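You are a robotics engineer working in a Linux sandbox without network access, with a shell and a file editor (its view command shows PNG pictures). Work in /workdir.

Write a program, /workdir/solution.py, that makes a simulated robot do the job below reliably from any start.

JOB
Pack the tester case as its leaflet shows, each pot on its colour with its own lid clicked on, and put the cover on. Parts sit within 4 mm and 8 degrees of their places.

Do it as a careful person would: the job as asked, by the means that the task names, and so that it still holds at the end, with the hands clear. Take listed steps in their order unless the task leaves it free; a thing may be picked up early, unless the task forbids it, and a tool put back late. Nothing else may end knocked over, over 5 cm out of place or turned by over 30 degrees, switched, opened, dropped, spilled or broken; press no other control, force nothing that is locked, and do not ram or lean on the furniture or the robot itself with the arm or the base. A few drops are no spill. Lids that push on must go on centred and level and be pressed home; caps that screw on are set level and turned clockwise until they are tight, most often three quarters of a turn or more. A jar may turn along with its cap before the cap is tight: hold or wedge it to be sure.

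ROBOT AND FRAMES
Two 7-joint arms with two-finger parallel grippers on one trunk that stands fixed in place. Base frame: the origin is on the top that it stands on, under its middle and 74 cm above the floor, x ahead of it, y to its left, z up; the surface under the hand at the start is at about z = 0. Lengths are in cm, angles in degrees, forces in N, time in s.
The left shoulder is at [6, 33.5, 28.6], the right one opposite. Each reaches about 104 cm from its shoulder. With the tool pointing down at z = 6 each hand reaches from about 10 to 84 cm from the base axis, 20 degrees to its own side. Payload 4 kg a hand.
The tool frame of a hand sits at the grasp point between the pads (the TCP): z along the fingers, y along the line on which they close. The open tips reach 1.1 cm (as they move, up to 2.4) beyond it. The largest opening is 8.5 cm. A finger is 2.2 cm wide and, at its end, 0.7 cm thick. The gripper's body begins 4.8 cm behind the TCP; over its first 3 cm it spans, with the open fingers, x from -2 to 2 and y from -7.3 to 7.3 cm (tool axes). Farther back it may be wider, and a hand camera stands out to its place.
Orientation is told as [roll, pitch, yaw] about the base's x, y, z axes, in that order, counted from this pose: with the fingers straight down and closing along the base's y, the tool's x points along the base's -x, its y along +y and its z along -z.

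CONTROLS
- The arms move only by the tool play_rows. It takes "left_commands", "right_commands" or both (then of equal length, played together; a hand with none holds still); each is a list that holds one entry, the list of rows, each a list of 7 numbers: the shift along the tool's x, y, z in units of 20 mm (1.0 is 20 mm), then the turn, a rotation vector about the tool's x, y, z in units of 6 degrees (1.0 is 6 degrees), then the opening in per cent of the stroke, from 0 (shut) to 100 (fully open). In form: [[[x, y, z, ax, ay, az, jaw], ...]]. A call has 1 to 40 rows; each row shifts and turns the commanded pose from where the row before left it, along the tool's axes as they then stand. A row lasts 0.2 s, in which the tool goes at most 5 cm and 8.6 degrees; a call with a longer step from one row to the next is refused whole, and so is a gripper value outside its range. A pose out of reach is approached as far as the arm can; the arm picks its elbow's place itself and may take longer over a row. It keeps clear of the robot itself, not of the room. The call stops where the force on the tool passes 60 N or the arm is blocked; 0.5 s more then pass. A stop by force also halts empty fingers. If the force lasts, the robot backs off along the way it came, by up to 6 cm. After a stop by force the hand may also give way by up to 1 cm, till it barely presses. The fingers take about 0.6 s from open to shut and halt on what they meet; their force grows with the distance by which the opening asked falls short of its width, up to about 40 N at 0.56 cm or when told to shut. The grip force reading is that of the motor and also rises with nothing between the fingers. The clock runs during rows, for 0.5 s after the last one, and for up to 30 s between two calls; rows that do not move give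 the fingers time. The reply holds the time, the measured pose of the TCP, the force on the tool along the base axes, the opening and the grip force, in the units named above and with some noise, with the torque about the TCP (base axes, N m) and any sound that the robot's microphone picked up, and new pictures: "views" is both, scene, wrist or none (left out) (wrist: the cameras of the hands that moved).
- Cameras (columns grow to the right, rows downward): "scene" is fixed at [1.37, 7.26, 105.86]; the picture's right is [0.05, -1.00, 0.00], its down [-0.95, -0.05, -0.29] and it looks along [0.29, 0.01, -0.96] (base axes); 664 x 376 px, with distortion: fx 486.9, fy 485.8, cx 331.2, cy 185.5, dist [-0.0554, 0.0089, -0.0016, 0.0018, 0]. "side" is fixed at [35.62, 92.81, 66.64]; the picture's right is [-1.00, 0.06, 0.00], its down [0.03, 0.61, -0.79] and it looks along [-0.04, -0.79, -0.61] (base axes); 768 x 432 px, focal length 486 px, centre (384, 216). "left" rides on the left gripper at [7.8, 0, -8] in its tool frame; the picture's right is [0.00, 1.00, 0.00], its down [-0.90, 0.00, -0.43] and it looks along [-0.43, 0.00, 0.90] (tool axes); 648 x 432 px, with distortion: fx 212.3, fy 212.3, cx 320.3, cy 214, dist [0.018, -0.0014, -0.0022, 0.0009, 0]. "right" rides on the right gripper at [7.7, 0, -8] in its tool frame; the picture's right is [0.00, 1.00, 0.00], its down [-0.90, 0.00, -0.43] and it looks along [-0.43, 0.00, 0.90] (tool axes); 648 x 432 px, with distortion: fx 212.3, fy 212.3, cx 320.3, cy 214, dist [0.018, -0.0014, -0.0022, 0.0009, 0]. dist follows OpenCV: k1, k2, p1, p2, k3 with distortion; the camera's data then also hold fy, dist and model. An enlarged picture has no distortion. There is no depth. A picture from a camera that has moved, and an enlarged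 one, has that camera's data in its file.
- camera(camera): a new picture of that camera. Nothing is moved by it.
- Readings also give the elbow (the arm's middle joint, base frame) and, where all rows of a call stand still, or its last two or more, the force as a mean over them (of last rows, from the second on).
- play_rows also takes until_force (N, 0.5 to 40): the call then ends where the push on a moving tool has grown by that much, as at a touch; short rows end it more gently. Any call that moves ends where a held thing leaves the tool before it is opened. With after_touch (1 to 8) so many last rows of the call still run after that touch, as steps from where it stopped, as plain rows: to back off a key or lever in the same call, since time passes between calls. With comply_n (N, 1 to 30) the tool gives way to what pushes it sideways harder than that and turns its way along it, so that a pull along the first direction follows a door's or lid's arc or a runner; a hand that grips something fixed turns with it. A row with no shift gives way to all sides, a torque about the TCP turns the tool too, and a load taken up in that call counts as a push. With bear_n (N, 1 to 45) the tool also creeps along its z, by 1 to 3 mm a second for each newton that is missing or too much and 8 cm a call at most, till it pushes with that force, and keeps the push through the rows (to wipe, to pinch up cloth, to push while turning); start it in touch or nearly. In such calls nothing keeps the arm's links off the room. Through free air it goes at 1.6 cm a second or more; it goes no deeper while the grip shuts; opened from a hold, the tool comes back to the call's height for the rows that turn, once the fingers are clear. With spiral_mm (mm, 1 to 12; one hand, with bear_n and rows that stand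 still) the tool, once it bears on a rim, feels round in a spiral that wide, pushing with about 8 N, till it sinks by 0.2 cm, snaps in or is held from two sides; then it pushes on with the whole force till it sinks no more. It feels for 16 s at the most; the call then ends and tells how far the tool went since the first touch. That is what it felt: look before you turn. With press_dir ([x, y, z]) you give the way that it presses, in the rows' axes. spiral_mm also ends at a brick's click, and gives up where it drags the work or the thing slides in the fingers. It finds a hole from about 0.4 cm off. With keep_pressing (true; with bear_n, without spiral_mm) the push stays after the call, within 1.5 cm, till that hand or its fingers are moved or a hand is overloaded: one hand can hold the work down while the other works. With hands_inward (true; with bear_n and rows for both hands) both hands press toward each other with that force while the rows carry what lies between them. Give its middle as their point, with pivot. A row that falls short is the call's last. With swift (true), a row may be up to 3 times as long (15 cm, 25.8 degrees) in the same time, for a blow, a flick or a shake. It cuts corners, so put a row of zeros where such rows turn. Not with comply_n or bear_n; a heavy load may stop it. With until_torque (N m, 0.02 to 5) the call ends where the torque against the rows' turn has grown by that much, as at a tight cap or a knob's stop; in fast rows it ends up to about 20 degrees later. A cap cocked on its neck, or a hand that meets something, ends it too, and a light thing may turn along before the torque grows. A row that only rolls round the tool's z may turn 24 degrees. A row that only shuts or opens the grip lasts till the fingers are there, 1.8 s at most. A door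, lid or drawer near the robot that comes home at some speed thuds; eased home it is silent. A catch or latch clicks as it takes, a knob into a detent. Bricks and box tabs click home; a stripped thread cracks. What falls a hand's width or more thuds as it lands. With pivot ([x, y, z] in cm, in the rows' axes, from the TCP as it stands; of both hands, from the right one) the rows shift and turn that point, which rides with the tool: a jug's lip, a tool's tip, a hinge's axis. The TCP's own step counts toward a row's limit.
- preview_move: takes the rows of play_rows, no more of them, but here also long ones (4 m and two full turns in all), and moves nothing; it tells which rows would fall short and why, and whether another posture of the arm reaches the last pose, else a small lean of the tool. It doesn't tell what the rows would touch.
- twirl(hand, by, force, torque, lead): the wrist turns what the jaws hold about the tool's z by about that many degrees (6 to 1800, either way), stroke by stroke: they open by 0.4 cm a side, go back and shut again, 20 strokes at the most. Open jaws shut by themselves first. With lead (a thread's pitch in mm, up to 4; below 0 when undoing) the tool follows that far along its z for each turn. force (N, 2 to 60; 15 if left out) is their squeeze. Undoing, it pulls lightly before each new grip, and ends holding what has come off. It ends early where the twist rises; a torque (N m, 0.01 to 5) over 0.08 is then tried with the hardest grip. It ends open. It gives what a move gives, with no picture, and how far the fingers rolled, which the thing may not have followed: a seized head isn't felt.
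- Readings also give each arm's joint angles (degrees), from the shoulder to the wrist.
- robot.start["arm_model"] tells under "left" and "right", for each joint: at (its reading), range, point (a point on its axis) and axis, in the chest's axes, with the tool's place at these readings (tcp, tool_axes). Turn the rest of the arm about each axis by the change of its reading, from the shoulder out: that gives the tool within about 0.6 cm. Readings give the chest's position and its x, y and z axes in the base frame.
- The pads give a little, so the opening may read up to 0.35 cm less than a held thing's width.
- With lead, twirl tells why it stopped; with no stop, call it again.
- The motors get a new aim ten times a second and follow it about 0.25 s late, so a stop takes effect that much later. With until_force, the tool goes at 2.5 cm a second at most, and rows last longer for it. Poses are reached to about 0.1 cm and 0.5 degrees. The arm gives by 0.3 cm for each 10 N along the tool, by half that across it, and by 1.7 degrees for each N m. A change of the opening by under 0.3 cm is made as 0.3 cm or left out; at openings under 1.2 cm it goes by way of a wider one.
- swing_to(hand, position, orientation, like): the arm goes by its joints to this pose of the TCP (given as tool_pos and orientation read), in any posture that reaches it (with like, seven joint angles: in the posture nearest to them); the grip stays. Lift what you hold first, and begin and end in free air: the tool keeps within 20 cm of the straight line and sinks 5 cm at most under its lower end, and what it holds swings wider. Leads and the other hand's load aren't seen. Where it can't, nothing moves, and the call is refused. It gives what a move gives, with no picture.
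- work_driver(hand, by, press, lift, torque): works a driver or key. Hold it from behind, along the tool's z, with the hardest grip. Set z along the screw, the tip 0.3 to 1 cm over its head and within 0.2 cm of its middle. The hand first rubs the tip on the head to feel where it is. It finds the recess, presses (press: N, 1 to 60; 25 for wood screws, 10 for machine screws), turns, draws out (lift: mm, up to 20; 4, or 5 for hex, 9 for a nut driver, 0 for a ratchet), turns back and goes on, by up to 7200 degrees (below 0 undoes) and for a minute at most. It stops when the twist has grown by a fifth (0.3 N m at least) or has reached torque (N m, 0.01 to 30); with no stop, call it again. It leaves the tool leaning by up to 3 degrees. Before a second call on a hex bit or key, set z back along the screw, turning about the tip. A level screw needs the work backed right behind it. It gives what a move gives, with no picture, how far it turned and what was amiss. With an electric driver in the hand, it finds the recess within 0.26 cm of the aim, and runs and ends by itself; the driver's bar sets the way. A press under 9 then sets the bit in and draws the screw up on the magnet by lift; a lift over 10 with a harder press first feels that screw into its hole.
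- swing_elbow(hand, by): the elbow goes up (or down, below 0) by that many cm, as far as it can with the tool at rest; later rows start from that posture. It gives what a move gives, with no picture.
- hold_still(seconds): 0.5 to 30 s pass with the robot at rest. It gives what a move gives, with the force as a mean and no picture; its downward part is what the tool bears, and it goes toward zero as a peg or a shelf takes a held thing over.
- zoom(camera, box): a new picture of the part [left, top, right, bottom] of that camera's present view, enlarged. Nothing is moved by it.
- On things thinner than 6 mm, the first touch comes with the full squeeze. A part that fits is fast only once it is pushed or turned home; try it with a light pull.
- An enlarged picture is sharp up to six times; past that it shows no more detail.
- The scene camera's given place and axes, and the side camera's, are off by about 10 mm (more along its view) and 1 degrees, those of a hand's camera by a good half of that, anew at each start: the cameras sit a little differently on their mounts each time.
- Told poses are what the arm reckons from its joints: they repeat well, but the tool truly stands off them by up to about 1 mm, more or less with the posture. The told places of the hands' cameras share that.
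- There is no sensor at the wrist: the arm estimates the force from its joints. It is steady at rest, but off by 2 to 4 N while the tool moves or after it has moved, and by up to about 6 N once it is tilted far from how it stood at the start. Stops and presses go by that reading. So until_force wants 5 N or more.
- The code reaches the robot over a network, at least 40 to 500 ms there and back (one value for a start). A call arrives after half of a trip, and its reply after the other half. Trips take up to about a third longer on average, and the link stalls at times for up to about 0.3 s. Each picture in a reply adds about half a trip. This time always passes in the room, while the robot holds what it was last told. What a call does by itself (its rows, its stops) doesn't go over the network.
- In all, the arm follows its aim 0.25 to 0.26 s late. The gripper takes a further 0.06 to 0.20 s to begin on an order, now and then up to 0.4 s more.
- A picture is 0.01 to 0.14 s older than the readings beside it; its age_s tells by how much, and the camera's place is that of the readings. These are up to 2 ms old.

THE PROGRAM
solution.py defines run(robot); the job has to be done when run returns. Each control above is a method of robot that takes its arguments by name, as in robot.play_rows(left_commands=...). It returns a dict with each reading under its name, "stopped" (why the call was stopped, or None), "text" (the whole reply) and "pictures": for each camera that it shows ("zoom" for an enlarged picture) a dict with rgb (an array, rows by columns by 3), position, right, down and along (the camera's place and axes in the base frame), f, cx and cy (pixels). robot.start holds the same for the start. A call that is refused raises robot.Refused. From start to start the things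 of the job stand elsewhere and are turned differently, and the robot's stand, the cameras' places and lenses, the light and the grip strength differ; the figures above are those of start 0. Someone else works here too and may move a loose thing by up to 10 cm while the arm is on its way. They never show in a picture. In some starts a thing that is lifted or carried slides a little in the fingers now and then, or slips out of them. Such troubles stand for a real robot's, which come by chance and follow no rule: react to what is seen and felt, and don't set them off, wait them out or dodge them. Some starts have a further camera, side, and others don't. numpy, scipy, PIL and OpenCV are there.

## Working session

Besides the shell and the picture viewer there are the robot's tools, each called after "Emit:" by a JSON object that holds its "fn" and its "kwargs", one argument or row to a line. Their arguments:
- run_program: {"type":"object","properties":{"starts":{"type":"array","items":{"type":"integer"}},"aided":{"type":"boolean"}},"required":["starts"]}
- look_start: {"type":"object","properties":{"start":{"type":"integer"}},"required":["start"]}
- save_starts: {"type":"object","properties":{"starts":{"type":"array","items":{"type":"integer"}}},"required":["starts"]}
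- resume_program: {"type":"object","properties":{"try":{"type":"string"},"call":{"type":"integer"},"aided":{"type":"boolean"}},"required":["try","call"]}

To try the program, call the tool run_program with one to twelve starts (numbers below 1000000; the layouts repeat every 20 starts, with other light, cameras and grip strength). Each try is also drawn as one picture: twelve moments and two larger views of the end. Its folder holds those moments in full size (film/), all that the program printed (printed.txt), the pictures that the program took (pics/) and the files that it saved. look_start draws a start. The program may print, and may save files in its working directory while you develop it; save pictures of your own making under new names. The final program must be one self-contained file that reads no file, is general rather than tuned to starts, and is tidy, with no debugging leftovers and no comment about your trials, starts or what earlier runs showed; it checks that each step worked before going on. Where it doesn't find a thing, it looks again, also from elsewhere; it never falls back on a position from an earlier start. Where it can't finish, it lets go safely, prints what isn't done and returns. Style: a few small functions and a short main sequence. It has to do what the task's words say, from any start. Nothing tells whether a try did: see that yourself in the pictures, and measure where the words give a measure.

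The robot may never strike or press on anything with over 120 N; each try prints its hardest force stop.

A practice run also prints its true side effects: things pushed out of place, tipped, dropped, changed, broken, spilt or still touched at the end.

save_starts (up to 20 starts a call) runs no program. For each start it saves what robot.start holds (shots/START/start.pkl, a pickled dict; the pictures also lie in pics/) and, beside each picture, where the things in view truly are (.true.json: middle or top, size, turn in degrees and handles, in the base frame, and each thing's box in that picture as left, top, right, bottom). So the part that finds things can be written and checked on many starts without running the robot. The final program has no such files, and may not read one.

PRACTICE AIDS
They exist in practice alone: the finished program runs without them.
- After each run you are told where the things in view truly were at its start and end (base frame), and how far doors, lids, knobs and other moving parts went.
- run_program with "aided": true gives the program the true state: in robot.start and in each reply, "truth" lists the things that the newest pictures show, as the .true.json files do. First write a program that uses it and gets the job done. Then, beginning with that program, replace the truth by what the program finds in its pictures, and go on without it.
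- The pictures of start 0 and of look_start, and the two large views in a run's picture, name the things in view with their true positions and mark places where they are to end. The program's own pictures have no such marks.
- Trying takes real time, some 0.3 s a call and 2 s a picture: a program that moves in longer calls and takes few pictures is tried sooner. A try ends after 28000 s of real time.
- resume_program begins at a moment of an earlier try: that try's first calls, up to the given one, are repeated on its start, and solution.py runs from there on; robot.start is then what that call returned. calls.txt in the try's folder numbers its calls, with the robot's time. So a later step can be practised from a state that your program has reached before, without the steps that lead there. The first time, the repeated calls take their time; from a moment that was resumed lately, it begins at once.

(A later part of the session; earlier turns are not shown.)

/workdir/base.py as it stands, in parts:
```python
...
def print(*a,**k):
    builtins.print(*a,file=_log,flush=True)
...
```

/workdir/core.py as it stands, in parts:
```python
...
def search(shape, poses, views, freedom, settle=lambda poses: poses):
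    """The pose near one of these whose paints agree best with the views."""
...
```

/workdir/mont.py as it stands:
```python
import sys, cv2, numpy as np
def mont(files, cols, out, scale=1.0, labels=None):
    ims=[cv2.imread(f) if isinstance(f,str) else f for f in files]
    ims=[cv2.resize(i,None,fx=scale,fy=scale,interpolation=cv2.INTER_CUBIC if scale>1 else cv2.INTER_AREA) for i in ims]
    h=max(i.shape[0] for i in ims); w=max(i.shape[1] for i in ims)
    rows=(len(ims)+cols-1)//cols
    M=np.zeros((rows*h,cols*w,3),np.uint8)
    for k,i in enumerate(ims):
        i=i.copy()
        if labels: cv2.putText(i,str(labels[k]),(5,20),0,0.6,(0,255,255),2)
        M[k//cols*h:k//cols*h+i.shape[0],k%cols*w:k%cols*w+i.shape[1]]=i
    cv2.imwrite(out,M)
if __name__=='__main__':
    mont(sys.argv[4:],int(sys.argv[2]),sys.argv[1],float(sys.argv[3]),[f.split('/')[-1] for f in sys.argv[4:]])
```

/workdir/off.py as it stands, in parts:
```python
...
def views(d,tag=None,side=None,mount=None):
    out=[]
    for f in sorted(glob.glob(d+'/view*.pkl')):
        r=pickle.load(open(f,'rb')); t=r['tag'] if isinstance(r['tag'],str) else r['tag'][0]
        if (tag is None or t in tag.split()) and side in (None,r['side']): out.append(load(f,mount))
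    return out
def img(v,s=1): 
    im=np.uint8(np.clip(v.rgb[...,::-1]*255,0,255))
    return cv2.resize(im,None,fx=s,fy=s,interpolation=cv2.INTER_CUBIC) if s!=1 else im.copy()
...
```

Emit:
{"fn": "run_program", "kwargs": {
  "starts": [2,3,5,7,9,10,12,13,14,16,17,19],
  "aided": true
}}

```text
start 2: the program ran to its end; ended at 174 s after 84 calls; force stops 0; side effects: none; picture: runs/010_start2/film.png
truly, at the start (base frame, cm): red tester middle [22.0, -31.8, 2.9], turned -126.0 degrees; orange tester middle [7.0, 6.3, 2.0], turned -149.0 degrees; yellow tester middle [26.2, -18.6, 2.9], turned -135.0 degrees; green tester middle [18.0, -25.3, 2.9], turned -149.0 degrees; blue tester middle [29.3, -10.2, 2.9], turned -1.0 degrees; purple tester middle [13.9, -14.0, 2.4], turned 63.0 degrees; mini roller middle [43.2, 8.3, 3.4], turned -90.0 degrees; mini brush middle [29.8, 28.7, 1.5], turned 141.0 degrees; mini roller middle [41.6, 1.3, 3.4], turned 135.0 degrees; mini brush middle [45.7, 21.8, 1.5], turned -93.0 degrees; swatch book middle [43.2, 40.3, 1.6], turned -93.0 degrees; case cover middle [24.8, 46.2, 4.9], turned -173.0 degrees; red lid middle [43.8, -21.9, 1.5], turned -77.0 degrees; orange lid middle [28.1, -24.8, 1.5], turned 163.0 degrees; yellow lid middle [43.7, -8.7, 1.5], turned -90.0 degrees; green lid middle [34.3, -18.4, 1.5], turned -2.0 degrees
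truly, at the end (base frame, cm): red tester middle [22.0, -31.8, 2.9], turned -126.0 degrees; orange tester middle [7.0, 6.3, 2.0], turned -149.0 degrees; yellow tester middle [26.2, -18.6, 2.9], turned -135.0 degrees; green tester middle [18.0, -25.3, 2.9], turned -149.0 degrees; blue tester middle [29.3, -10.2, 2.9], turned -1.0 degrees; purple tester middle [13.9, -14.0, 2.4], turned 63.0 degrees; mini roller middle [43.2, 8.3, 3.4], turned -90.0 degrees; mini brush middle [29.8, 28.7, 1.5], turned 141.0 degrees; mini roller middle [41.6, 1.3, 3.4], turned 135.0 degrees; mini brush middle [45.7, 21.8, 1.5], turned -93.0 degrees; swatch book middle [43.2, 40.3, 1.6], turned -93.0 degrees; case cover middle [24.8, 46.2, 4.9], turned -173.0 degrees; red lid middle [43.8, -21.9, 1.5], turned -77.0 degrees; orange lid middle [28.1, -24.8, 1.5], turned 163.0 degrees; yellow lid middle [43.7, -8.7, 1.5], turned -90.0 degrees; green lid middle [34.3, -18.4, 1.5], turned -2.0 degrees

start 3: the program ran to its end; ended at 156 s after 81 calls; force stops 0; side effects: none; picture: runs/010_start3/film.png
truly, at the start (base frame, cm): red tester middle [29.6, -15.5, 2.9], turned -62.0 degrees; orange tester middle [22.4, -15.9, 2.9], turned -17.0 degrees; yellow tester middle [29.5, -31.6, 2.9], turned -84.0 degrees; green tester middle [22.3, -25.8, 2.9], turned 154.0 degrees; blue tester middle [32.7, -5.0, 2.9], turned -2.0 degrees; purple tester middle [19.0, -8.2, 2.4], turned 97.0 degrees; mini roller middle [48.0, 31.1, 3.4], turned -92.0 degrees; mini brush middle [46.2, 19.0, 1.5], turned -100.0 degrees; mini roller middle [48.9, -3.0, 3.4], turned 118.0 degrees; mini brush middle [50.7, 21.8, 1.5], turned -93.0 degrees; swatch book middle [48.2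, 40.3, 1.6], turned -93.0 degrees; case cover middle [27.7, 41.0, 5.0], turned 50.0 degrees; red lid middle [42.5, -29.8, 1.5], turned -109.0 degrees; orange lid middle [36.3, -32.8, 1.3], turned 106.0 degrees; yellow lid middle [48.7, -8.7, 1.5], turned -90.0 degrees; green lid middle [40.0, -19.8, 1.5], turned 94.0 degrees
truly, at the end (base frame, cm): red tester middle [29.6, -15.5, 2.9], turned -62.0 degrees; orange tester middle [22.4, -15.9, 2.9], turned -17.0 degrees; yellow tester middle [29.5, -31.6, 2.9], turned -84.0 degrees; green tester middle [22.3, -25.8, 2.9], turned 154.0 degrees; blue tester middle [32.7, -5.0, 2.9], turned -2.0 degrees; purple tester middle [19.0, -8.2, 2.4], turned 97.0 degrees; mini roller middle [48.0, 31.1, 3.4], turned -92.0 degrees; mini brush middle [46.2, 19.0, 1.5], turned -100.0 degrees; mini roller middle [48.9, -3.0, 3.4], turned 118.0 degrees; mini brush middle [50.7, 21.8, 1.5], turned -93.0 degrees; swatch book middle [48.2, 40.3, 1.6], turned -93.0 degrees; case cover middle [27.7, 41.0, 5.0], turned 50.0 degrees; red lid middle [42.5, -29.8, 1.5], turned -109.0 degrees; orange lid middle [36.3, -32.8, 1.3], turned 106.0 degrees; yellow lid middle [48.7, -8.7, 1.5], turned -90.0 degrees; green lid middle [40.0, -19.8, 1.5], turned 94.0 degrees

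start 5: the program ran to its end; ended at 166 s after 79 calls; force stops 0; side effects: none; picture: runs/010_start5/film.png
truly, at the start (base frame, cm): red tester middle [31.4, -17.2, 2.9], turned 32.0 degrees; orange tester middle [15.4, 10.8, 2.0], turned 0.0 degrees; yellow tester middle [31.3, -24.6, 2.9], turned 77.0 degrees; green tester middle [14.4, -14.5, 2.0], turned -27.0 degrees; blue tester middle [31.8, -4.1, 2.9], turned 94.0 degrees; purple tester middle [14.9, 3.1, 2.0], turned -129.0 degrees; mini roller middle [46.4, 16.8, 3.4], turned -136.0 degrees; mini brush middle [45.7, 26.8, 1.5], turned -88.0 degrees; mini roller middle [45.2, 2.8, 3.4], turned -90.0 degrees; mini brush middle [52.2, 4.0, 1.5], turned 83.0 degrees; swatch book middle [47.2, 54.0, 1.6], turned 86.0 degrees; case cover middle [28.2, 48.4, 5.0], turned -19.0 degrees; red lid middle [39.5, -28.1, 1.2], turned 163.0 degrees; orange lid middle [46.8, -25.2, 1.5], turned 15.0 degrees; yellow lid middle [50.9, -5.2, 1.5], turned 60.0 degrees; green lid middle [38.4, -21.0, 1.5], turned 143.0 degrees
truly, at the end (base frame, cm): red tester middle [31.4, -17.2, 2.9], turned 32.0 degrees; orange tester middle [15.4, 10.8, 2.0], turned 0.0 degrees; yellow tester middle [31.3, -24.6, 2.9], turned 77.0 degrees; green tester middle [14.4, -14.5, 2.0], turned -27.0 degrees; blue tester middle [31.8, -4.1, 2.9], turned 94.0 degrees; purple tester middle [14.9, 3.1, 2.0], turned -129.0 degrees; mini roller middle [46.4, 16.8, 3.4], turned -136.0 degrees; mini brush middle [45.7, 26.8, 1.5], turned -88.0 degrees; mini roller middle [45.2, 2.8, 3.4], turned -90.0 degrees; mini brush middle [52.2, 4.0, 1.5], turned 83.0 degrees; swatch book middle [47.2, 54.0, 1.6], turned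 86.0 degrees; case cover middle [28.2, 48.4, 5.0], turned -19.0 degrees; red lid middle [39.5, -28.1, 1.2], turned 163.0 degrees; orange lid middle [46.8, -25.2, 1.5], turned 15.0 degrees; yellow lid middle [50.9, -5.2, 1.5], turned 60.0 degrees; green lid middle [38.4, -21.0, 1.5], turned 143.0 degrees

start 7: the program ran to its end; ended at 155 s after 79 calls; force stops 0; side effects: none; picture: runs/010_start7/film.png
truly, at the start (base frame, cm): red tester middle [29.4, -10.8, 2.9], turned 42.0 degrees; orange tester middle [12.6, 12.8, 2.0], turned -111.0 degrees; yellow tester middle [13.3, -24.3, 2.0], turned -4.0 degrees; green tester middle [22.6, -11.5, 2.9], turned -62.0 degrees; blue tester middle [34.2, -3.9, 2.9], turned -75.0 degrees; purple tester middle [10.3, 2.1, 2.0], turned 100.0 degrees; mini roller middle [46.7, 16.4, 3.4], turned -156.0 degrees; mini brush middle [45.7, 26.8, 1.5], turned -88.0 degrees; mini roller middle [47.1, 8.2, 3.4], turned -46.0 degrees; mini brush middle [50.6, 34.7, 1.5], turned -96.0 degrees; swatch book middle [49.0, 51.0, 1.6], turned -76.0 degrees; case cover middle [28.3, 46.7, 5.0], turned -124.0 degrees; red lid middle [40.6, -24.2, 1.5], turned -94.0 degrees; orange lid middle [49.0, -27.6, 1.4], turned -165.0 degrees; yellow lid middle [51.3, 0.8, 1.5], turned -10.0 degrees; green lid middle [39.6, -11.8, 1.5], turned -107.0 degrees
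truly, at the end (base frame, cm): red tester middle [29.4, -10.8, 2.9], turned 42.0 degrees; orange tester middle [12.6, 12.8, 2.0], turned -111.0 degrees; yellow tester middle [13.3, -24.3, 2.0], turned -4.0 degrees; green tester middle [22.6, -11.5, 2.9], turned -62.0 degrees; blue tester middle [34.2, -3.9, 2.9], turned -75.0 degrees; purple tester middle [10.3, 2.1, 2.0], turned 100.0 degrees; mini roller middle [46.7, 16.4, 3.4], turned -156.0 degrees; mini brush middle [45.7, 26.8, 1.5], turned -88.0 degrees; mini roller middle [47.1, 8.2, 3.4], turned -46.0 degrees; mini brush middle [50.6, 34.7, 1.5], turned -96.0 degrees; swatch book middle [49.0, 51.0, 1.6], turned -76.0 degrees; case cover middle [28.3, 46.7, 5.0], turned -124.0 degrees; red lid middle [40.6, -24.2, 1.5], turned -94.0 degrees; orange lid middle [49.0, -27.6, 1.4], turned -165.0 degrees; yellow lid middle [51.3, 0.8, 1.5], turned -10.0 degrees; green lid middle [39.6, -11.8, 1.5], turned -107.0 degrees

start 9: the program ran to its end; ended at 146 s after 78 calls; force stops 0; side effects: none; picture: runs/010_start9/film.png
truly, at the start (base frame, cm): red tester middle [32.6, -18.2, 2.9], turned 48.0 degrees; orange tester middle [19.0, -9.0, 2.4], turned -68.0 degrees; yellow tester middle [30.8, -25.0, 2.9], turned -58.0 degrees; green tester middle [16.2, 8.4, 2.0], turned 51.0 degrees; blue tester middle [48.8, 18.4, 2.9], turned -21.0 degrees; purple tester middle [23.7, -15.6, 2.9], turned -153.0 degrees; mini roller middle [51.3, 36.8, 3.4], turned 144.0 degrees; mini brush middle [33.7, -3.0, 1.5], turned 79.0 degrees; mini roller middle [48.2, 6.3, 3.4], turned -90.0 degrees; mini brush middle [50.7, 26.8, 1.5], turned -93.0 degrees; swatch book middle [50.2,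 51.4, 1.6], turned -79.0 degrees; case cover middle [30.6, 45.5, 5.0], turned 103.0 degrees; red lid middle [39.6, -17.3, 1.5], turned 134.0 degrees; orange lid middle [51.0, -25.9, 1.5], turned -56.0 degrees; yellow lid middle [49.9, -5.1, 1.5], turned 70.0 degrees; green lid middle [42.5, -9.6, 1.5], turned -81.0 degrees
truly, at the end (base frame, cm): red tester middle [32.6, -18.2, 2.9], turned 48.0 degrees; orange tester middle [19.0, -9.0, 2.4], turned -68.0 degrees; yellow tester middle [30.8, -25.0, 2.9], turned -58.0 degrees; green tester middle [16.2, 8.4, 2.0], turned 51.0 degrees; blue tester middle [48.8, 18.4, 2.9], turned -21.0 degrees; purple tester middle [23.7, -15.6, 2.9], turned -153.0 degrees; mini roller middle [51.3, 36.8, 3.4], turned 144.0 degrees; mini brush middle [33.7, -3.0, 1.5], turned 79.0 degrees; mini roller middle [48.2, 6.3, 3.4], turned -90.0 degrees; mini brush middle [50.7, 26.8, 1.5], turned -93.0 degrees; swatch book middle [50.2, 51.4, 1.6], turned -79.0 degrees; case cover middle [30.6, 45.5, 5.0], turned 103.0 degrees; red lid middle [39.6, -17.3, 1.5], turned 134.0 degrees; orange lid middle [51.0, -25.9, 1.5], turned -56.0 degrees; yellow lid middle [49.9, -5.1, 1.5], turned 70.0 degrees; green lid middle [42.5, -9.6, 1.5], turned -81.0 degrees

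start 10: the program ran to its end; ended at 146 s after 75 calls; force stops 0; side effects: none; picture: runs/010_start10/film.png
truly, at the start (base frame, cm): red tester middle [32.7, -21.7, 2.9], turned -72.0 degrees; orange tester middle [9.2, 4.5, 2.0], turned -26.0 degrees; yellow tester middle [25.7, -34.3, 2.9], turned 73.0 degrees; green tester middle [13.6, -15.1, 2.0], turned -55.0 degrees; blue tester middle [32.0, -9.9, 2.9], turned 91.0 degrees; purple tester middle [27.0, -27.9, 2.9], turned 29.0 degrees; mini roller middle [48.2, 3.3, 3.4], turned -90.0 degrees; mini brush middle [43.6, 20.9, 1.5], turned -3.0 degrees; mini roller middle [35.5, 23.6, 3.4], turned 98.0 degrees; mini brush middle [50.8, 11.5, 1.5], turned 72.0 degrees; swatch book middle [48.2, 35.3, 1.6], turned -93.0 degrees; case cover middle [29.1, 38.7, 5.0], turned -12.0 degrees; red lid middle [38.0, -32.8, 1.5], turned 158.0 degrees; orange lid middle [50.4, -31.4, 1.5], turned 5.0 degrees; yellow lid middle [49.6, -11.1, 1.5], turned 5.0 degrees; green lid middle [39.3, -25.7, 1.5], turned -173.0 degrees
truly, at the end (base frame, cm): red tester middle [32.7, -21.7, 2.9], turned -72.0 degrees; orange tester middle [9.2, 4.5, 2.0], turned -26.0 degrees; yellow tester middle [25.7, -34.3, 2.9], turned 73.0 degrees; green tester middle [13.6, -15.1, 2.0], turned -55.0 degrees; blue tester middle [32.0, -9.9, 2.9], turned 91.0 degrees; purple tester middle [27.0, -27.9, 2.9], turned 29.0 degrees; mini roller middle [48.2, 3.3, 3.4], turned -90.0 degrees; mini brush middle [43.6, 20.9, 1.5], turned -3.0 degrees; mini roller middle [35.5, 23.6, 3.4], turned 98.0 degrees; mini brush middle [50.8, 11.5, 1.5], turned 72.0 degrees; swatch book middle [48.2, 35.3, 1.6], turned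 -93.0 degrees; case cover middle [29.1, 38.7, 5.0], turned -12.0 degrees; red lid middle [38.0, -32.8, 1.5], turned 158.0 degrees; orange lid middle [50.4, -31.4, 1.5], turned 5.0 degrees; yellow lid middle [49.6, -11.1, 1.5], turned 5.0 degrees; green lid middle [39.3, -25.7, 1.5], turned -173.0 degrees

start 12: the program ran to its end; ended at 157 s after 78 calls; force stops 0; side effects: none; picture: runs/010_start12/film.png
truly, at the start (base frame, cm): red tester middle [27.2, -11.5, 2.9], turned 63.0 degrees; orange tester middle [23.0, -5.2, 2.9], turned -164.0 degrees; yellow tester middle [27.8, -22.5, 2.9], turned 101.0 degrees; green tester middle [7.1, -14.7, 2.0], turned 15.0 degrees; blue tester middle [32.7, -3.7, 2.9], turned -81.0 degrees; purple tester middle [15.8, -8.8, 2.0], turned -155.0 degrees; mini roller middle [49.7, 3.0, 3.4], turned 137.0 degrees; mini brush middle [38.5, 30.0, 1.5], turned -178.0 degrees; mini roller middle [47.9, 35.8, 3.4], turned 91.0 degrees; mini brush middle [48.2, 19.9, 1.5], turned -3.0 degrees; swatch book middle [48.2, 45.3, 1.6], turned -93.0 degrees; case cover middle [28.9, 45.5, 5.0], turned -16.0 degrees; red lid middle [38.3, -26.7, 1.5], turned -106.0 degrees; orange lid middle [45.6, -26.8, 1.5], turned -139.0 degrees; yellow lid middle [46.5, -2.7, 1.5], turned 94.0 degrees; green lid middle [43.0, -10.6, 1.5], turned -36.0 degrees
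truly, at the end (base frame, cm): red tester middle [27.2, -11.5, 2.9], turned 63.0 degrees; orange tester middle [23.0, -5.2, 2.9], turned -164.0 degrees; yellow tester middle [27.8, -22.5, 2.9], turned 101.0 degrees; green tester middle [7.1, -14.7, 2.0], turned 15.0 degrees; blue tester middle [32.7, -3.7, 2.9], turned -81.0 degrees; purple tester middle [15.8, -8.8, 2.0], turned -155.0 degrees; mini roller middle [49.7, 3.0, 3.4], turned 137.0 degrees; mini brush middle [38.5, 30.0, 1.5], turned -178.0 degrees; mini roller middle [47.9, 35.8, 3.4], turned 91.0 degrees; mini brush middle [48.2, 19.9, 1.5], turned -3.0 degrees; swatch book middle [48.2, 45.3, 1.6], turned -93.0 degrees; case cover middle [28.9, 45.5, 5.0], turned -16.0 degrees; red lid middle [38.3, -26.7, 1.5], turned -106.0 degrees; orange lid middle [45.6, -26.8, 1.5], turned -139.0 degrees; yellow lid middle [46.5, -2.7, 1.5], turned 94.0 degrees; green lid middle [43.0, -10.6, 1.5], turned -36.0 degrees

start 13: the program ran to its end; ended at 173 s after 86 calls; force stops 0; side effects: none; picture: runs/010_start13/film.png
truly, at the start (base frame, cm): red tester middle [18.9, -25.5, 2.4], turned -36.0 degrees; orange tester middle [16.6, 7.1, 2.0], turned 129.0 degrees; yellow tester middle [29.5, -26.3, 2.9], turned -135.0 degrees; green tester middle [7.7, 6.0, 2.0], turned -166.0 degrees; blue tester middle [35.7, -1.5, 2.9], turned -114.0 degrees; purple tester middle [21.9, -19.7, 2.9], turned 0.0 degrees; mini roller middle [46.8, 16.0, 3.4], turned -157.0 degrees; mini brush middle [45.7, 26.8, 1.5], turned -88.0 degrees; mini roller middle [47.0, 8.5, 3.4], turned -162.0 degrees; mini brush middle [50.1, 25.6, 1.5], turned 87.0 degrees; swatch book middle [48.2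, 45.3, 1.6], turned -93.0 degrees; case cover middle [31.7, 44.3, 5.0], turned -90.0 degrees; red lid middle [45.9, -28.0, 1.2], turned -74.0 degrees; orange lid middle [43.1, -13.7, 1.5], turned -108.0 degrees; yellow lid middle [48.7, -3.7, 1.5], turned -90.0 degrees; green lid middle [35.9, -11.0, 1.5], turned 62.0 degrees
truly, at the end (base frame, cm): red tester middle [18.9, -25.5, 2.4], turned -36.0 degrees; orange tester middle [16.6, 7.1, 2.0], turned 129.0 degrees; yellow tester middle [29.5, -26.3, 2.9], turned -135.0 degrees; green tester middle [7.7, 6.0, 2.0], turned -166.0 degrees; blue tester middle [35.7, -1.5, 2.9], turned -114.0 degrees; purple tester middle [21.9, -19.7, 2.9], turned 0.0 degrees; mini roller middle [46.8, 16.0, 3.4], turned -157.0 degrees; mini brush middle [45.7, 26.8, 1.5], turned -88.0 degrees; mini roller middle [47.0, 8.5, 3.4], turned -162.0 degrees; mini brush middle [50.1, 25.6, 1.5], turned 87.0 degrees; swatch book middle [48.2, 45.3, 1.6], turned -93.0 degrees; case cover middle [31.7, 44.3, 5.0], turned -90.0 degrees; red lid middle [45.9, -28.0, 1.2], turned -74.0 degrees; orange lid middle [43.1, -13.7, 1.5], turned -108.0 degrees; yellow lid middle [48.7, -3.7, 1.5], turned -90.0 degrees; green lid middle [35.9, -11.0, 1.5], turned 62.0 degrees

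start 14: the program ran to its end; ended at 158 s after 81 calls; force stops 0; side effects: none; picture: runs/010_start14/film.png
truly, at the start (base frame, cm): red tester middle [23.1, -35.2, 2.9], turned 165.0 degrees; orange tester middle [21.2, -14.2, 2.9], turned -117.0 degrees; yellow tester middle [27.1, -12.3, 2.9], turned 16.0 degrees; green tester middle [19.1, -22.2, 2.4], turned -14.0 degrees; blue tester middle [32.7, -13.7, 2.9], turned -81.0 degrees; purple tester middle [13.2, -19.6, 2.0], turned 73.0 degrees; mini roller middle [51.3, -8.7, 3.4], turned 83.0 degrees; mini brush middle [37.1, 21.6, 1.5], turned 160.0 degrees; mini roller middle [51.5, 4.9, 3.4], turned 61.0 degrees; mini brush middle [48.4, 25.2, 1.5], turned -90.0 degrees; swatch book middle [47.9, 45.0, 1.6], turned 78.0 degrees; case cover middle [28.9, 42.2, 4.9], turned -160.0 degrees; red lid middle [45.8, -38.2, 1.2], turned -64.0 degrees; orange lid middle [50.1, -21.9, 1.5], turned 180.0 degrees; yellow lid middle [48.7, -13.7, 1.5], turned -90.0 degrees; green lid middle [38.4, -32.1, 1.5], turned 0.0 degrees
truly, at the end (base frame, cm): red tester middle [23.1, -35.2, 2.9], turned 165.0 degrees; orange tester middle [21.2, -14.2, 2.9], turned -117.0 degrees; yellow tester middle [27.1, -12.3, 2.9], turned 16.0 degrees; green tester middle [19.1, -22.2, 2.4], turned -14.0 degrees; blue tester middle [32.7, -13.7, 2.9], turned -81.0 degrees; purple tester middle [13.2, -19.6, 2.0], turned 73.0 degrees; mini roller middle [51.3, -8.7, 3.4], turned 83.0 degrees; mini brush middle [37.1, 21.6, 1.5], turned 160.0 degrees; mini roller middle [51.5, 4.9, 3.4], turned 61.0 degrees; mini brush middle [48.4, 25.2, 1.5], turned -90.0 degrees; swatch book middle [47.9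, 45.0, 1.6], turned 78.0 degrees; case cover middle [28.9, 42.2, 4.9], turned -160.0 degrees; red lid middle [45.8, -38.2, 1.2], turned -64.0 degrees; orange lid middle [50.1, -21.9, 1.5], turned 180.0 degrees; yellow lid middle [48.7, -13.7, 1.5], turned -90.0 degrees; green lid middle [38.4, -32.1, 1.5], turned 0.0 degrees

start 16: the program ran to its end; ended at 168 s after 82 calls; force stops 0; side effects: none; picture: runs/010_start16/film.png
truly, at the start (base frame, cm): red tester middle [32.7, -21.7, 2.9], turned -72.0 degrees; orange tester middle [15.2, 4.8, 2.0], turned 163.0 degrees; yellow tester middle [26.9, -36.6, 2.9], turned 49.0 degrees; green tester middle [3.1, -14.0, 2.0], turned 73.0 degrees; blue tester middle [32.7, -13.7, 2.9], turned -81.0 degrees; purple tester middle [13.3, -14.4, 2.0], turned -66.0 degrees; mini roller middle [51.4, 1.6, 3.4], turned -70.0 degrees; mini brush middle [45.7, 16.8, 1.5], turned -88.0 degrees; mini roller middle [50.6, 9.9, 3.4], turned 125.0 degrees; mini brush middle [50.2, 18.9, 1.5], turned 89.0 degrees; swatch book middle [48.2, 40.5, 1.6], turned 60.0 degrees; case cover middle [27.8, 37.4, 5.0], turned 68.0 degrees; red lid middle [41.2, -36.2, 1.5], turned 102.0 degrees; orange lid middle [46.6, -28.4, 1.5], turned 80.0 degrees; yellow lid middle [44.9, -11.2, 1.5], turned -18.0 degrees; green lid middle [40.4, -19.2, 1.5], turned -2.0 degrees
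truly, at the end (base frame, cm): red tester middle [32.7, -21.7, 2.9], turned -72.0 degrees; orange tester middle [15.2, 4.8, 2.0], turned 163.0 degrees; yellow tester middle [26.9, -36.6, 2.9], turned 49.0 degrees; green tester middle [3.1, -14.0, 2.0], turned 73.0 degrees; blue tester middle [32.7, -13.7, 2.9], turned -81.0 degrees; purple tester middle [13.3, -14.4, 2.0], turned -66.0 degrees; mini roller middle [51.4, 1.6, 3.4], turned -70.0 degrees; mini brush middle [45.7, 16.8, 1.5], turned -88.0 degrees; mini roller middle [50.6, 9.9, 3.4], turned 125.0 degrees; mini brush middle [50.2, 18.9, 1.5], turned 89.0 degrees; swatch book middle [48.2, 40.5, 1.6], turned 60.0 degrees; case cover middle [27.8, 37.4, 5.0], turned 68.0 degrees; red lid middle [41.2, -36.2, 1.5], turned 102.0 degrees; orange lid middle [46.6, -28.4, 1.5], turned 80.0 degrees; yellow lid middle [44.9, -11.2, 1.5], turned -18.0 degrees; green lid middle [40.4, -19.2, 1.5], turned -2.0 degrees

start 17: the program ran to its end; ended at 155 s after 84 calls; force stops 0; side effects: none; picture: runs/010_start17/film.png
truly, at the start (base frame, cm): red tester middle [32.4, -28.9, 2.4], turned 8.0 degrees; orange tester middle [18.7, -2.1, 2.4], turned -118.0 degrees; yellow tester middle [8.0, -21.6, 2.0], turned 69.0 degrees; green tester middle [13.1, -10.5, 2.0], turned -120.0 degrees; blue tester middle [32.7, -4.9, 2.9], turned 24.0 degrees; purple tester middle [21.9, -13.8, 2.9], turned -38.0 degrees; mini roller middle [48.6, 16.2, 3.4], turned 22.0 degrees; mini brush middle [45.7, 26.8, 1.5], turned -88.0 degrees; mini roller middle [49.6, 9.6, 3.4], turned -123.0 degrees; mini brush middle [50.7, 26.8, 1.5], turned -93.0 degrees; swatch book middle [48.2, 45.3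, 1.6], turned -93.0 degrees; case cover middle [27.2, 47.3, 5.0], turned 145.0 degrees; red lid middle [39.7, -19.4, 1.5], turned 165.0 degrees; orange lid middle [46.2, -25.6, 1.5], turned -45.0 degrees; yellow lid middle [48.4, -5.8, 1.5], turned -178.0 degrees; green lid middle [41.5, -9.6, 1.5], turned 142.0 degrees
truly, at the end (base frame, cm): red tester middle [32.4, -28.9, 2.4], turned 8.0 degrees; orange tester middle [18.7, -2.1, 2.4], turned -118.0 degrees; yellow tester middle [8.0, -21.6, 2.0], turned 69.0 degrees; green tester middle [13.1, -10.5, 2.0], turned -120.0 degrees; blue tester middle [32.7, -4.9, 2.9], turned 24.0 degrees; purple tester middle [21.9, -13.8, 2.9], turned -38.0 degrees; mini roller middle [48.6, 16.2, 3.4], turned 22.0 degrees; mini brush middle [45.7, 26.8, 1.5], turned -88.0 degrees; mini roller middle [49.6, 9.6, 3.4], turned -123.0 degrees; mini brush middle [50.7, 26.8, 1.5], turned -93.0 degrees; swatch book middle [48.2, 45.3, 1.6], turned -93.0 degrees; case cover middle [27.2, 47.3, 5.0], turned 145.0 degrees; red lid middle [39.7, -19.4, 1.5], turned 165.0 degrees; orange lid middle [46.2, -25.6, 1.5], turned -45.0 degrees; yellow lid middle [48.4, -5.8, 1.5], turned -178.0 degrees; green lid middle [41.5, -9.6, 1.5], turned 142.0 degrees

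start 19: the program ran to its end; ended at 182 s after 88 calls; force stops 0; side effects: none; picture: runs/010_start19/film.png
truly, at the start (base frame, cm): red tester middle [6.6, -22.5, 2.0], turned 99.0 degrees; orange tester middle [26.0, -10.4, 2.9], turned 93.0 degrees; yellow tester middle [28.9, -31.8, 1.8], turned -7.0 degrees; green tester middle [14.5, -6.8, 2.0], turned -6.0 degrees; blue tester middle [35.7, -2.9, 2.9], turned -176.0 degrees; purple tester middle [19.0, -17.8, 2.4], turned -158.0 degrees; mini roller middle [50.4, 11.5, 3.4], turned -153.0 degrees; mini brush middle [45.7, 26.8, 1.5], turned -88.0 degrees; mini roller middle [49.4, 18.7, 3.4], turned -109.0 degrees; mini brush middle [50.7, 26.8, 1.5], turned -93.0 degrees; swatch book middle [48.2, 45.3, 1.6], turned -93.0 degrees; case cover middle [31.5, 49.0, 5.0], turned 171.0 degrees; red lid middle [43.5, -28.0, 1.2], turned 150.0 degrees; orange lid middle [39.9, -21.5, 1.5], turned 82.0 degrees; yellow lid middle [46.8, 4.7, 1.5], turned -30.0 degrees; green lid middle [51.3, -26.1, 1.5], turned -110.0 degrees
truly, at the end (base frame, cm): red tester middle [6.6, -22.5, 2.0], turned 99.0 degrees; orange tester middle [26.0, -10.4, 2.9], turned 93.0 degrees; yellow tester middle [28.9, -31.8, 1.8], turned -7.0 degrees; green tester middle [14.5, -6.8, 2.0], turned -6.0 degrees; blue tester middle [35.7, -2.9, 2.9], turned -176.0 degrees; purple tester middle [19.0, -17.8, 2.4], turned -158.0 degrees; mini roller middle [50.4, 11.5, 3.4], turned -153.0 degrees; mini brush middle [45.7, 26.8, 1.5], turned -88.0 degrees; mini roller middle [49.4, 18.7, 3.4], turned -109.0 degrees; mini brush middle [50.7, 26.8, 1.5], turned -93.0 degrees; swatch book middle [48.2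, 45.3, 1.6], turned -93.0 degrees; case cover middle [31.5, 49.0, 5.0], turned 171.0 degrees; red lid middle [43.5, -28.0, 1.2], turned 150.0 degrees; orange lid middle [39.9, -21.5, 1.5], turned 82.0 degrees; yellow lid middle [46.8, 4.7, 1.5], turned -30.0 degrees; green lid middle [51.3, -26.1, 1.5], turned -110.0 degrees
```

```bash
cd /workdir && grep -H "^cal\|^board" runs/010*/log.txt | sed 's/runs.010_//;s/.log.txt//' | cut -c1-150 | head -40; grep -h swing runs/010*/log.txt | python -c "
import sys,re,numpy as np
d=[]
for l in sys.stdin:
    q=np.array(eval(re.search(r'q (\[.*?\])',l).group(1))); like=np.array(l[l.rindex('[')+1:l.rindex(']')].split(),float)
    d.append(abs(q-like).max())
    if d[-1]>12: print(l[:170],like)
print(len(d),np.percentile(d,[50,90,99]))"
```

```text
start10:cal right [-0.62 -0.01  0.52  0.03  0.93 -1.53] [31.66  5.34  0.    0.    0.    1.7 ] 0.964097827174862 4.135447520600849
start10:cal left [ 0.14 -0.24  0.53 -0.43 -0.69  0.23] [31.79  5.52  0.    0.    0.    0.19] 0.8288010504921486 3.6326635433773617
start10:board [36.66  5.93  0.09] 88.8
start12:cal right [-0.37  0.38 -0.49 -0.36  0.16 -0.23] [31.75 15.28  0.    0.    0.    0.54] 0.9077339980622144 2.613903592800625
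start12:cal left [-0.31 -0.01 -0.44 -0.81 -1.    0.35] [31.84 15.39  0.    0.    0.   -0.63] 0.6865541253355326 1.8192741920616982
start12:board [36.85 16.02 -0.42] 91.0
start13:cal right [-0.14 -0.44  1.33 -1.04  0.19 -0.3 ] [31.87 15.22  0.    0.    0.    0.11] 2.0505580100788947 10.274259692873699
start13:cal left [-0.11 -0.77  0.8  -1.01 -1.17  0.51] [31.6  15.25  0.    0.    0.   -0.94] 0.8060023748729025 2.7514809991689617
start13:board [36.91 15.6  -0.26] 94.2
start14:cal right [ 0.68 -0.8   0.79 -0.32  0.    0.1 ] [31.82  5.3   0.    0.    0.    0.32] 0.9127133008597936 2.8813083074420547
start14:cal left [-0.36  0.59  0.54 -0.35 -0.56  0.4 ] [31.81  5.25  0.    0.    0.    0.17] 0.634196518959243 2.8409923757269553
start14:board [36.65  5.68  0.2 ] 86.0
start16:cal right [ 0.51 -0.08 -0.01  0.08  0.8   0.31] [31.66  5.37  0.    0.    0.    0.16] 0.8327445412210435 2.8069485356796235
start16:cal left [ 0.25 -0.52  0.42 -0.26 -0.03 -0.27] [31.72  5.49  0.    0.    0.   -0.2 ] 0.6523880210030993 2.1216151589079004
start16:board [36.52  5.95 -0.26] 97.9
start17:cal right [ 0.01 -0.67  0.38 -1.05 -0.07  0.19] [31.7  15.33  0.    0.    0.    0.1 ] 0.9864569594689397 2.8117182724830627
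start17:cal left [ 0.07  0.63  0.66 -0.07  0.18 -0.68] [31.67 15.39  0.    0.    0.    0.68] 0.8049080791033728 3.5836403019246745
start17:board [37.23 15.88  0.8 ] 92.8
start19:cal right [-0.07 -0.02 -0.14 -0.18  1.07 -0.69] [31.75 15.38  0.    0.    0.    0.9 ] 0.8195972092605661 2.7334182526393533
start19:cal left [ 0.4   0.24  0.66 -0.74 -0.38 -0.04] [31.77 15.48  0.    0.    0.    0.22] 0.6698407590113844 2.680171974833115
start19:board [36.76 15.82  0.37] 102.6
start2:cal right [-0.3  -0.47  0.55 -0.64  0.55 -1.  ] [26.71 10.27  0.    0.    0.    0.99] 0.9041925131703251 2.8052780445412395
start2:cal left [-0.03 -0.11  0.1  -0.72  0.05  0.47] [26.66 10.29  0.    0.    0.    0.05] 0.6365489561387007 3.4487809667967326
start2:board [31.53 10.73 -0.11] 106.5
start3:cal right [-0.27  0.35  0.21 -0.17  0.07  0.12] [31.58 10.33  0.    0.    0.    0.78] 0.9543772389804264 2.9375129642339743
start3:cal left [-0.05 -0.46 -0.72 -0.45 -0.43  0.63] [31.73 10.42  0.    0.    0.   -0.35] 0.7939030329137662 2.7936122204158664
start3:board [36.62 10.85 -0.23] 89.1
start5:cal right [ 0.08 -0.83  0.12 -0.34  0.08 -0.34] [31.76 15.31  0.    0.    0.    0.93] 0.863395442970217 2.5532822957282804
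start5:cal left [ 0.5  -0.28 -0.63 -0.41 -1.03  0.87] [31.6  15.42  0.    0.    0.   -0.53] 1.1124858509764841 4.759867239759501
start5:board [36.46 16.   -0.21] 101.2
start7:cal right [-0.27 -0.67 -0.7   0.04  0.08  0.13] [31.68 15.32  0.    0.    0.    0.64] 0.755701674814294 2.609625605825329
start7:cal left [ 0.3  -0.26 -0.5  -0.23 -0.6   0.03] [31.78 15.42  0.    0.    0.   -0.41] 0.7411825942982802 2.824859399868899
start7:board [37.05 16.02 -0.7 ] 96.9
start9:cal right [-0.41  0.32  0.01 -0.82  0.22  0.43] [31.8  15.32  0.    0.    0.    0.42] 0.7876114751106328 2.3092758338412693
start9:cal left [ 0.49 -0.06 -0.2  -0.51 -0.51  1.01] [31.62 15.3   0.    0.    0.   -0.76] 0.6816239430960861 1.9345886745469443
start9:board [36.53 15.98 -0.01] 89.5
  [1] 9.9 swing l n=0  [31.07, 12.07, 35.05] [0.0, 0.1, 179.7] q [45, 2, 5, 97, 0, 82, -39] F [0.8, -0.7, -1.1] gap 8.5   [ 59.   2.  20.  97.  -1.  82. -39.]
 [ 59.   2.  20.  97.  -1.  82. -39.]
  [1] 10.2 swing l n=0  [31.22, 12.1, 35.07] [-0.1, 0.0, 179.7] q [46, 2, 7, 96, 0, 82, -39] F [0.9, 0.5, -2.6] gap 8.52   [ 59.   2.  20.  97.  -1.  82. -38.]
 [ 59.   2.  20.  97.  -1.  82. -38.]
  [26] 60.0 swing l n=0  [32.91, 24.29, 24.71] [0.0, -0.1, 45.6] q [24, 1, 6, 118, 0, 62, 117] F [0.5, 0.0, -1.0] gap 8.52   [ 37.   0.  20. 118.  -0.  61. 117.]
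 [ 37.   0.  20. 118.  -0.  61. 117.]
  [53] 113.5 swing l n=0  [26.73, 47.27, 20.51] [-0.1, 0.1, 142.1] q [-28, 0, 6, 128, 0, 52, 73] F [1.3, -0.9, -0.5] gap 8.52   [-45.   1. -10. 127.   0.  52.  72.]
 [-45.   1. -10. 127.   0.  52.  72.]
  [56] 118.9 swing l n=0  [26.74, 44.05, 20.36] [-0.1, 0.0, 136.8] q [-25, -2, 3, 130, 0, 52, 71] F [-0.6, 1.1, 1.4] gap 8.53   [-39.  -2. -10. 129.  -0.  52.  72.]
 [-39.  -2. -10. 129.  -0.  52.  72.]
  [76] 156.6 swing r n=0  [2.13, -13.99, 21.63] [0.2, -19.9, -1.2] q [92, 1, -35, 129, 18, 64, 43] F [-0.2, -2.0, 1.6] gap 8.52   [115.   0. -11. 129.  17.  64.  43.]
 [115.   0. -11. 129.  17.  64.  43.]
  [53] 109.1 swing l n=0  [28.12, 44.44, 20.52] [0.0, 0.0, -72.1] q [-19, 0, 9, 128, 0, 52, -80] F [0.7, 0.2, 0.1] gap 8.51   [-38.   0. -10. 127.   0.  52. -80.]
 [-38.   0. -10. 127.   0.  52. -80.]
  [1] 10.1 swing l n=0  [31.16, 12.13, 35.04] [-0.3, 0.1, 179.7] q [46, 2, 6, 96, 0, 82, -39] F [1.5, -0.3, -0.8] gap 8.52   [ 59.   2.  20.  97.  -1.  82. -39.]
 [ 59.   2.  20.  97.  -1.  82. -39.]
  [1] 9.9 swing l n=0  [31.0, 11.78, 35.07] [0.1, 0.0, 179.7] q [45, 2, 5, 96, 0, 82, -40] F [0.0, 0.5, 1.8] gap 8.51   [ 59.   2.  20.  97.  -1.  82. -39.]
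 [ 59.   2.  20.  97.  -1.  82. -39.]
  [44] 88.1 swing l n=0  [33.74, 37.54, 26.24] [0.0, 0.0, 179.9] q [24, -2, 34, 117, 1, 65, 9] F [-0.3, -0.6, -0.7] gap 8.53   [ 11.  -1.  20. 116.   0.  65.   9.]
 [ 11.  -1.  20. 116.   0.  65.   9.]
  [45] 100.3 swing l n=0  [33.65, 42.61, 26.27] [0.1, -0.1, 180.0] q [16, 0, 36, 115, 0, 65, 20] F [0.6, -1.4, 2.2] gap 8.53   [  0.   1.  20. 115.  -0.  65.  20.]
 [  0.   1.  20. 115.  -0.  65.  20.]
  [44] 95.8 swing l n=0  [34.04, 42.52, 26.3] [0.3, -0.1, -179.8] q [17, 1, 38, 114, -1, 65, 20] F [-0.1, -1.2, 0.5] gap 8.51   [  0.   1.  20. 114.  -0.  65.  20.]
 [  0.   1.  20. 114.  -0.  65.  20.]
  [1] 10.3 swing l n=0  [31.03, 11.98, 35.04] [0.2, 0.2, 179.8] q [44, 2, 4, 97, 0, 81, -39] F [0.3, 0.1, -0.2] gap 8.51   [ 59.   2.  20.  97.  -1.  82. -39.]
 [ 59.   2.  20.  97.  -1.  82. -39.]
  [44] 88.6 swing l n=0  [34.15, 42.86, 26.29] [0.0, 0.3, 179.9] q [16, 1, 37, 114, -1, 64, 21] F [0.8, -0.9, -0.2] gap 8.51   [ -0.   1.  20. 114.  -1.  65.  20.]
 [ -0.   1.  20. 114.  -1.  65.  20.]
339 [ 2.  8. 17.]
```

```bash
cd /workdir && python - <<'E'
from off import *
from mont import mont
ims=[]
for d in ('runs/010_start9','runs/010_start16'):
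  for v in views(d,'slots'):
    ims.append(img(v,1.5)); print(v.f,v.eye)
mont(ims,2,'tmp/a.png',1)
E
```

```text
598.8 [27.36 11.27 19.62]
417.4 [29.61 11.69 22.06]
438.0 [24.97  7.91 21.35]
412.4 [29.15  2.9  21.3 ]
```

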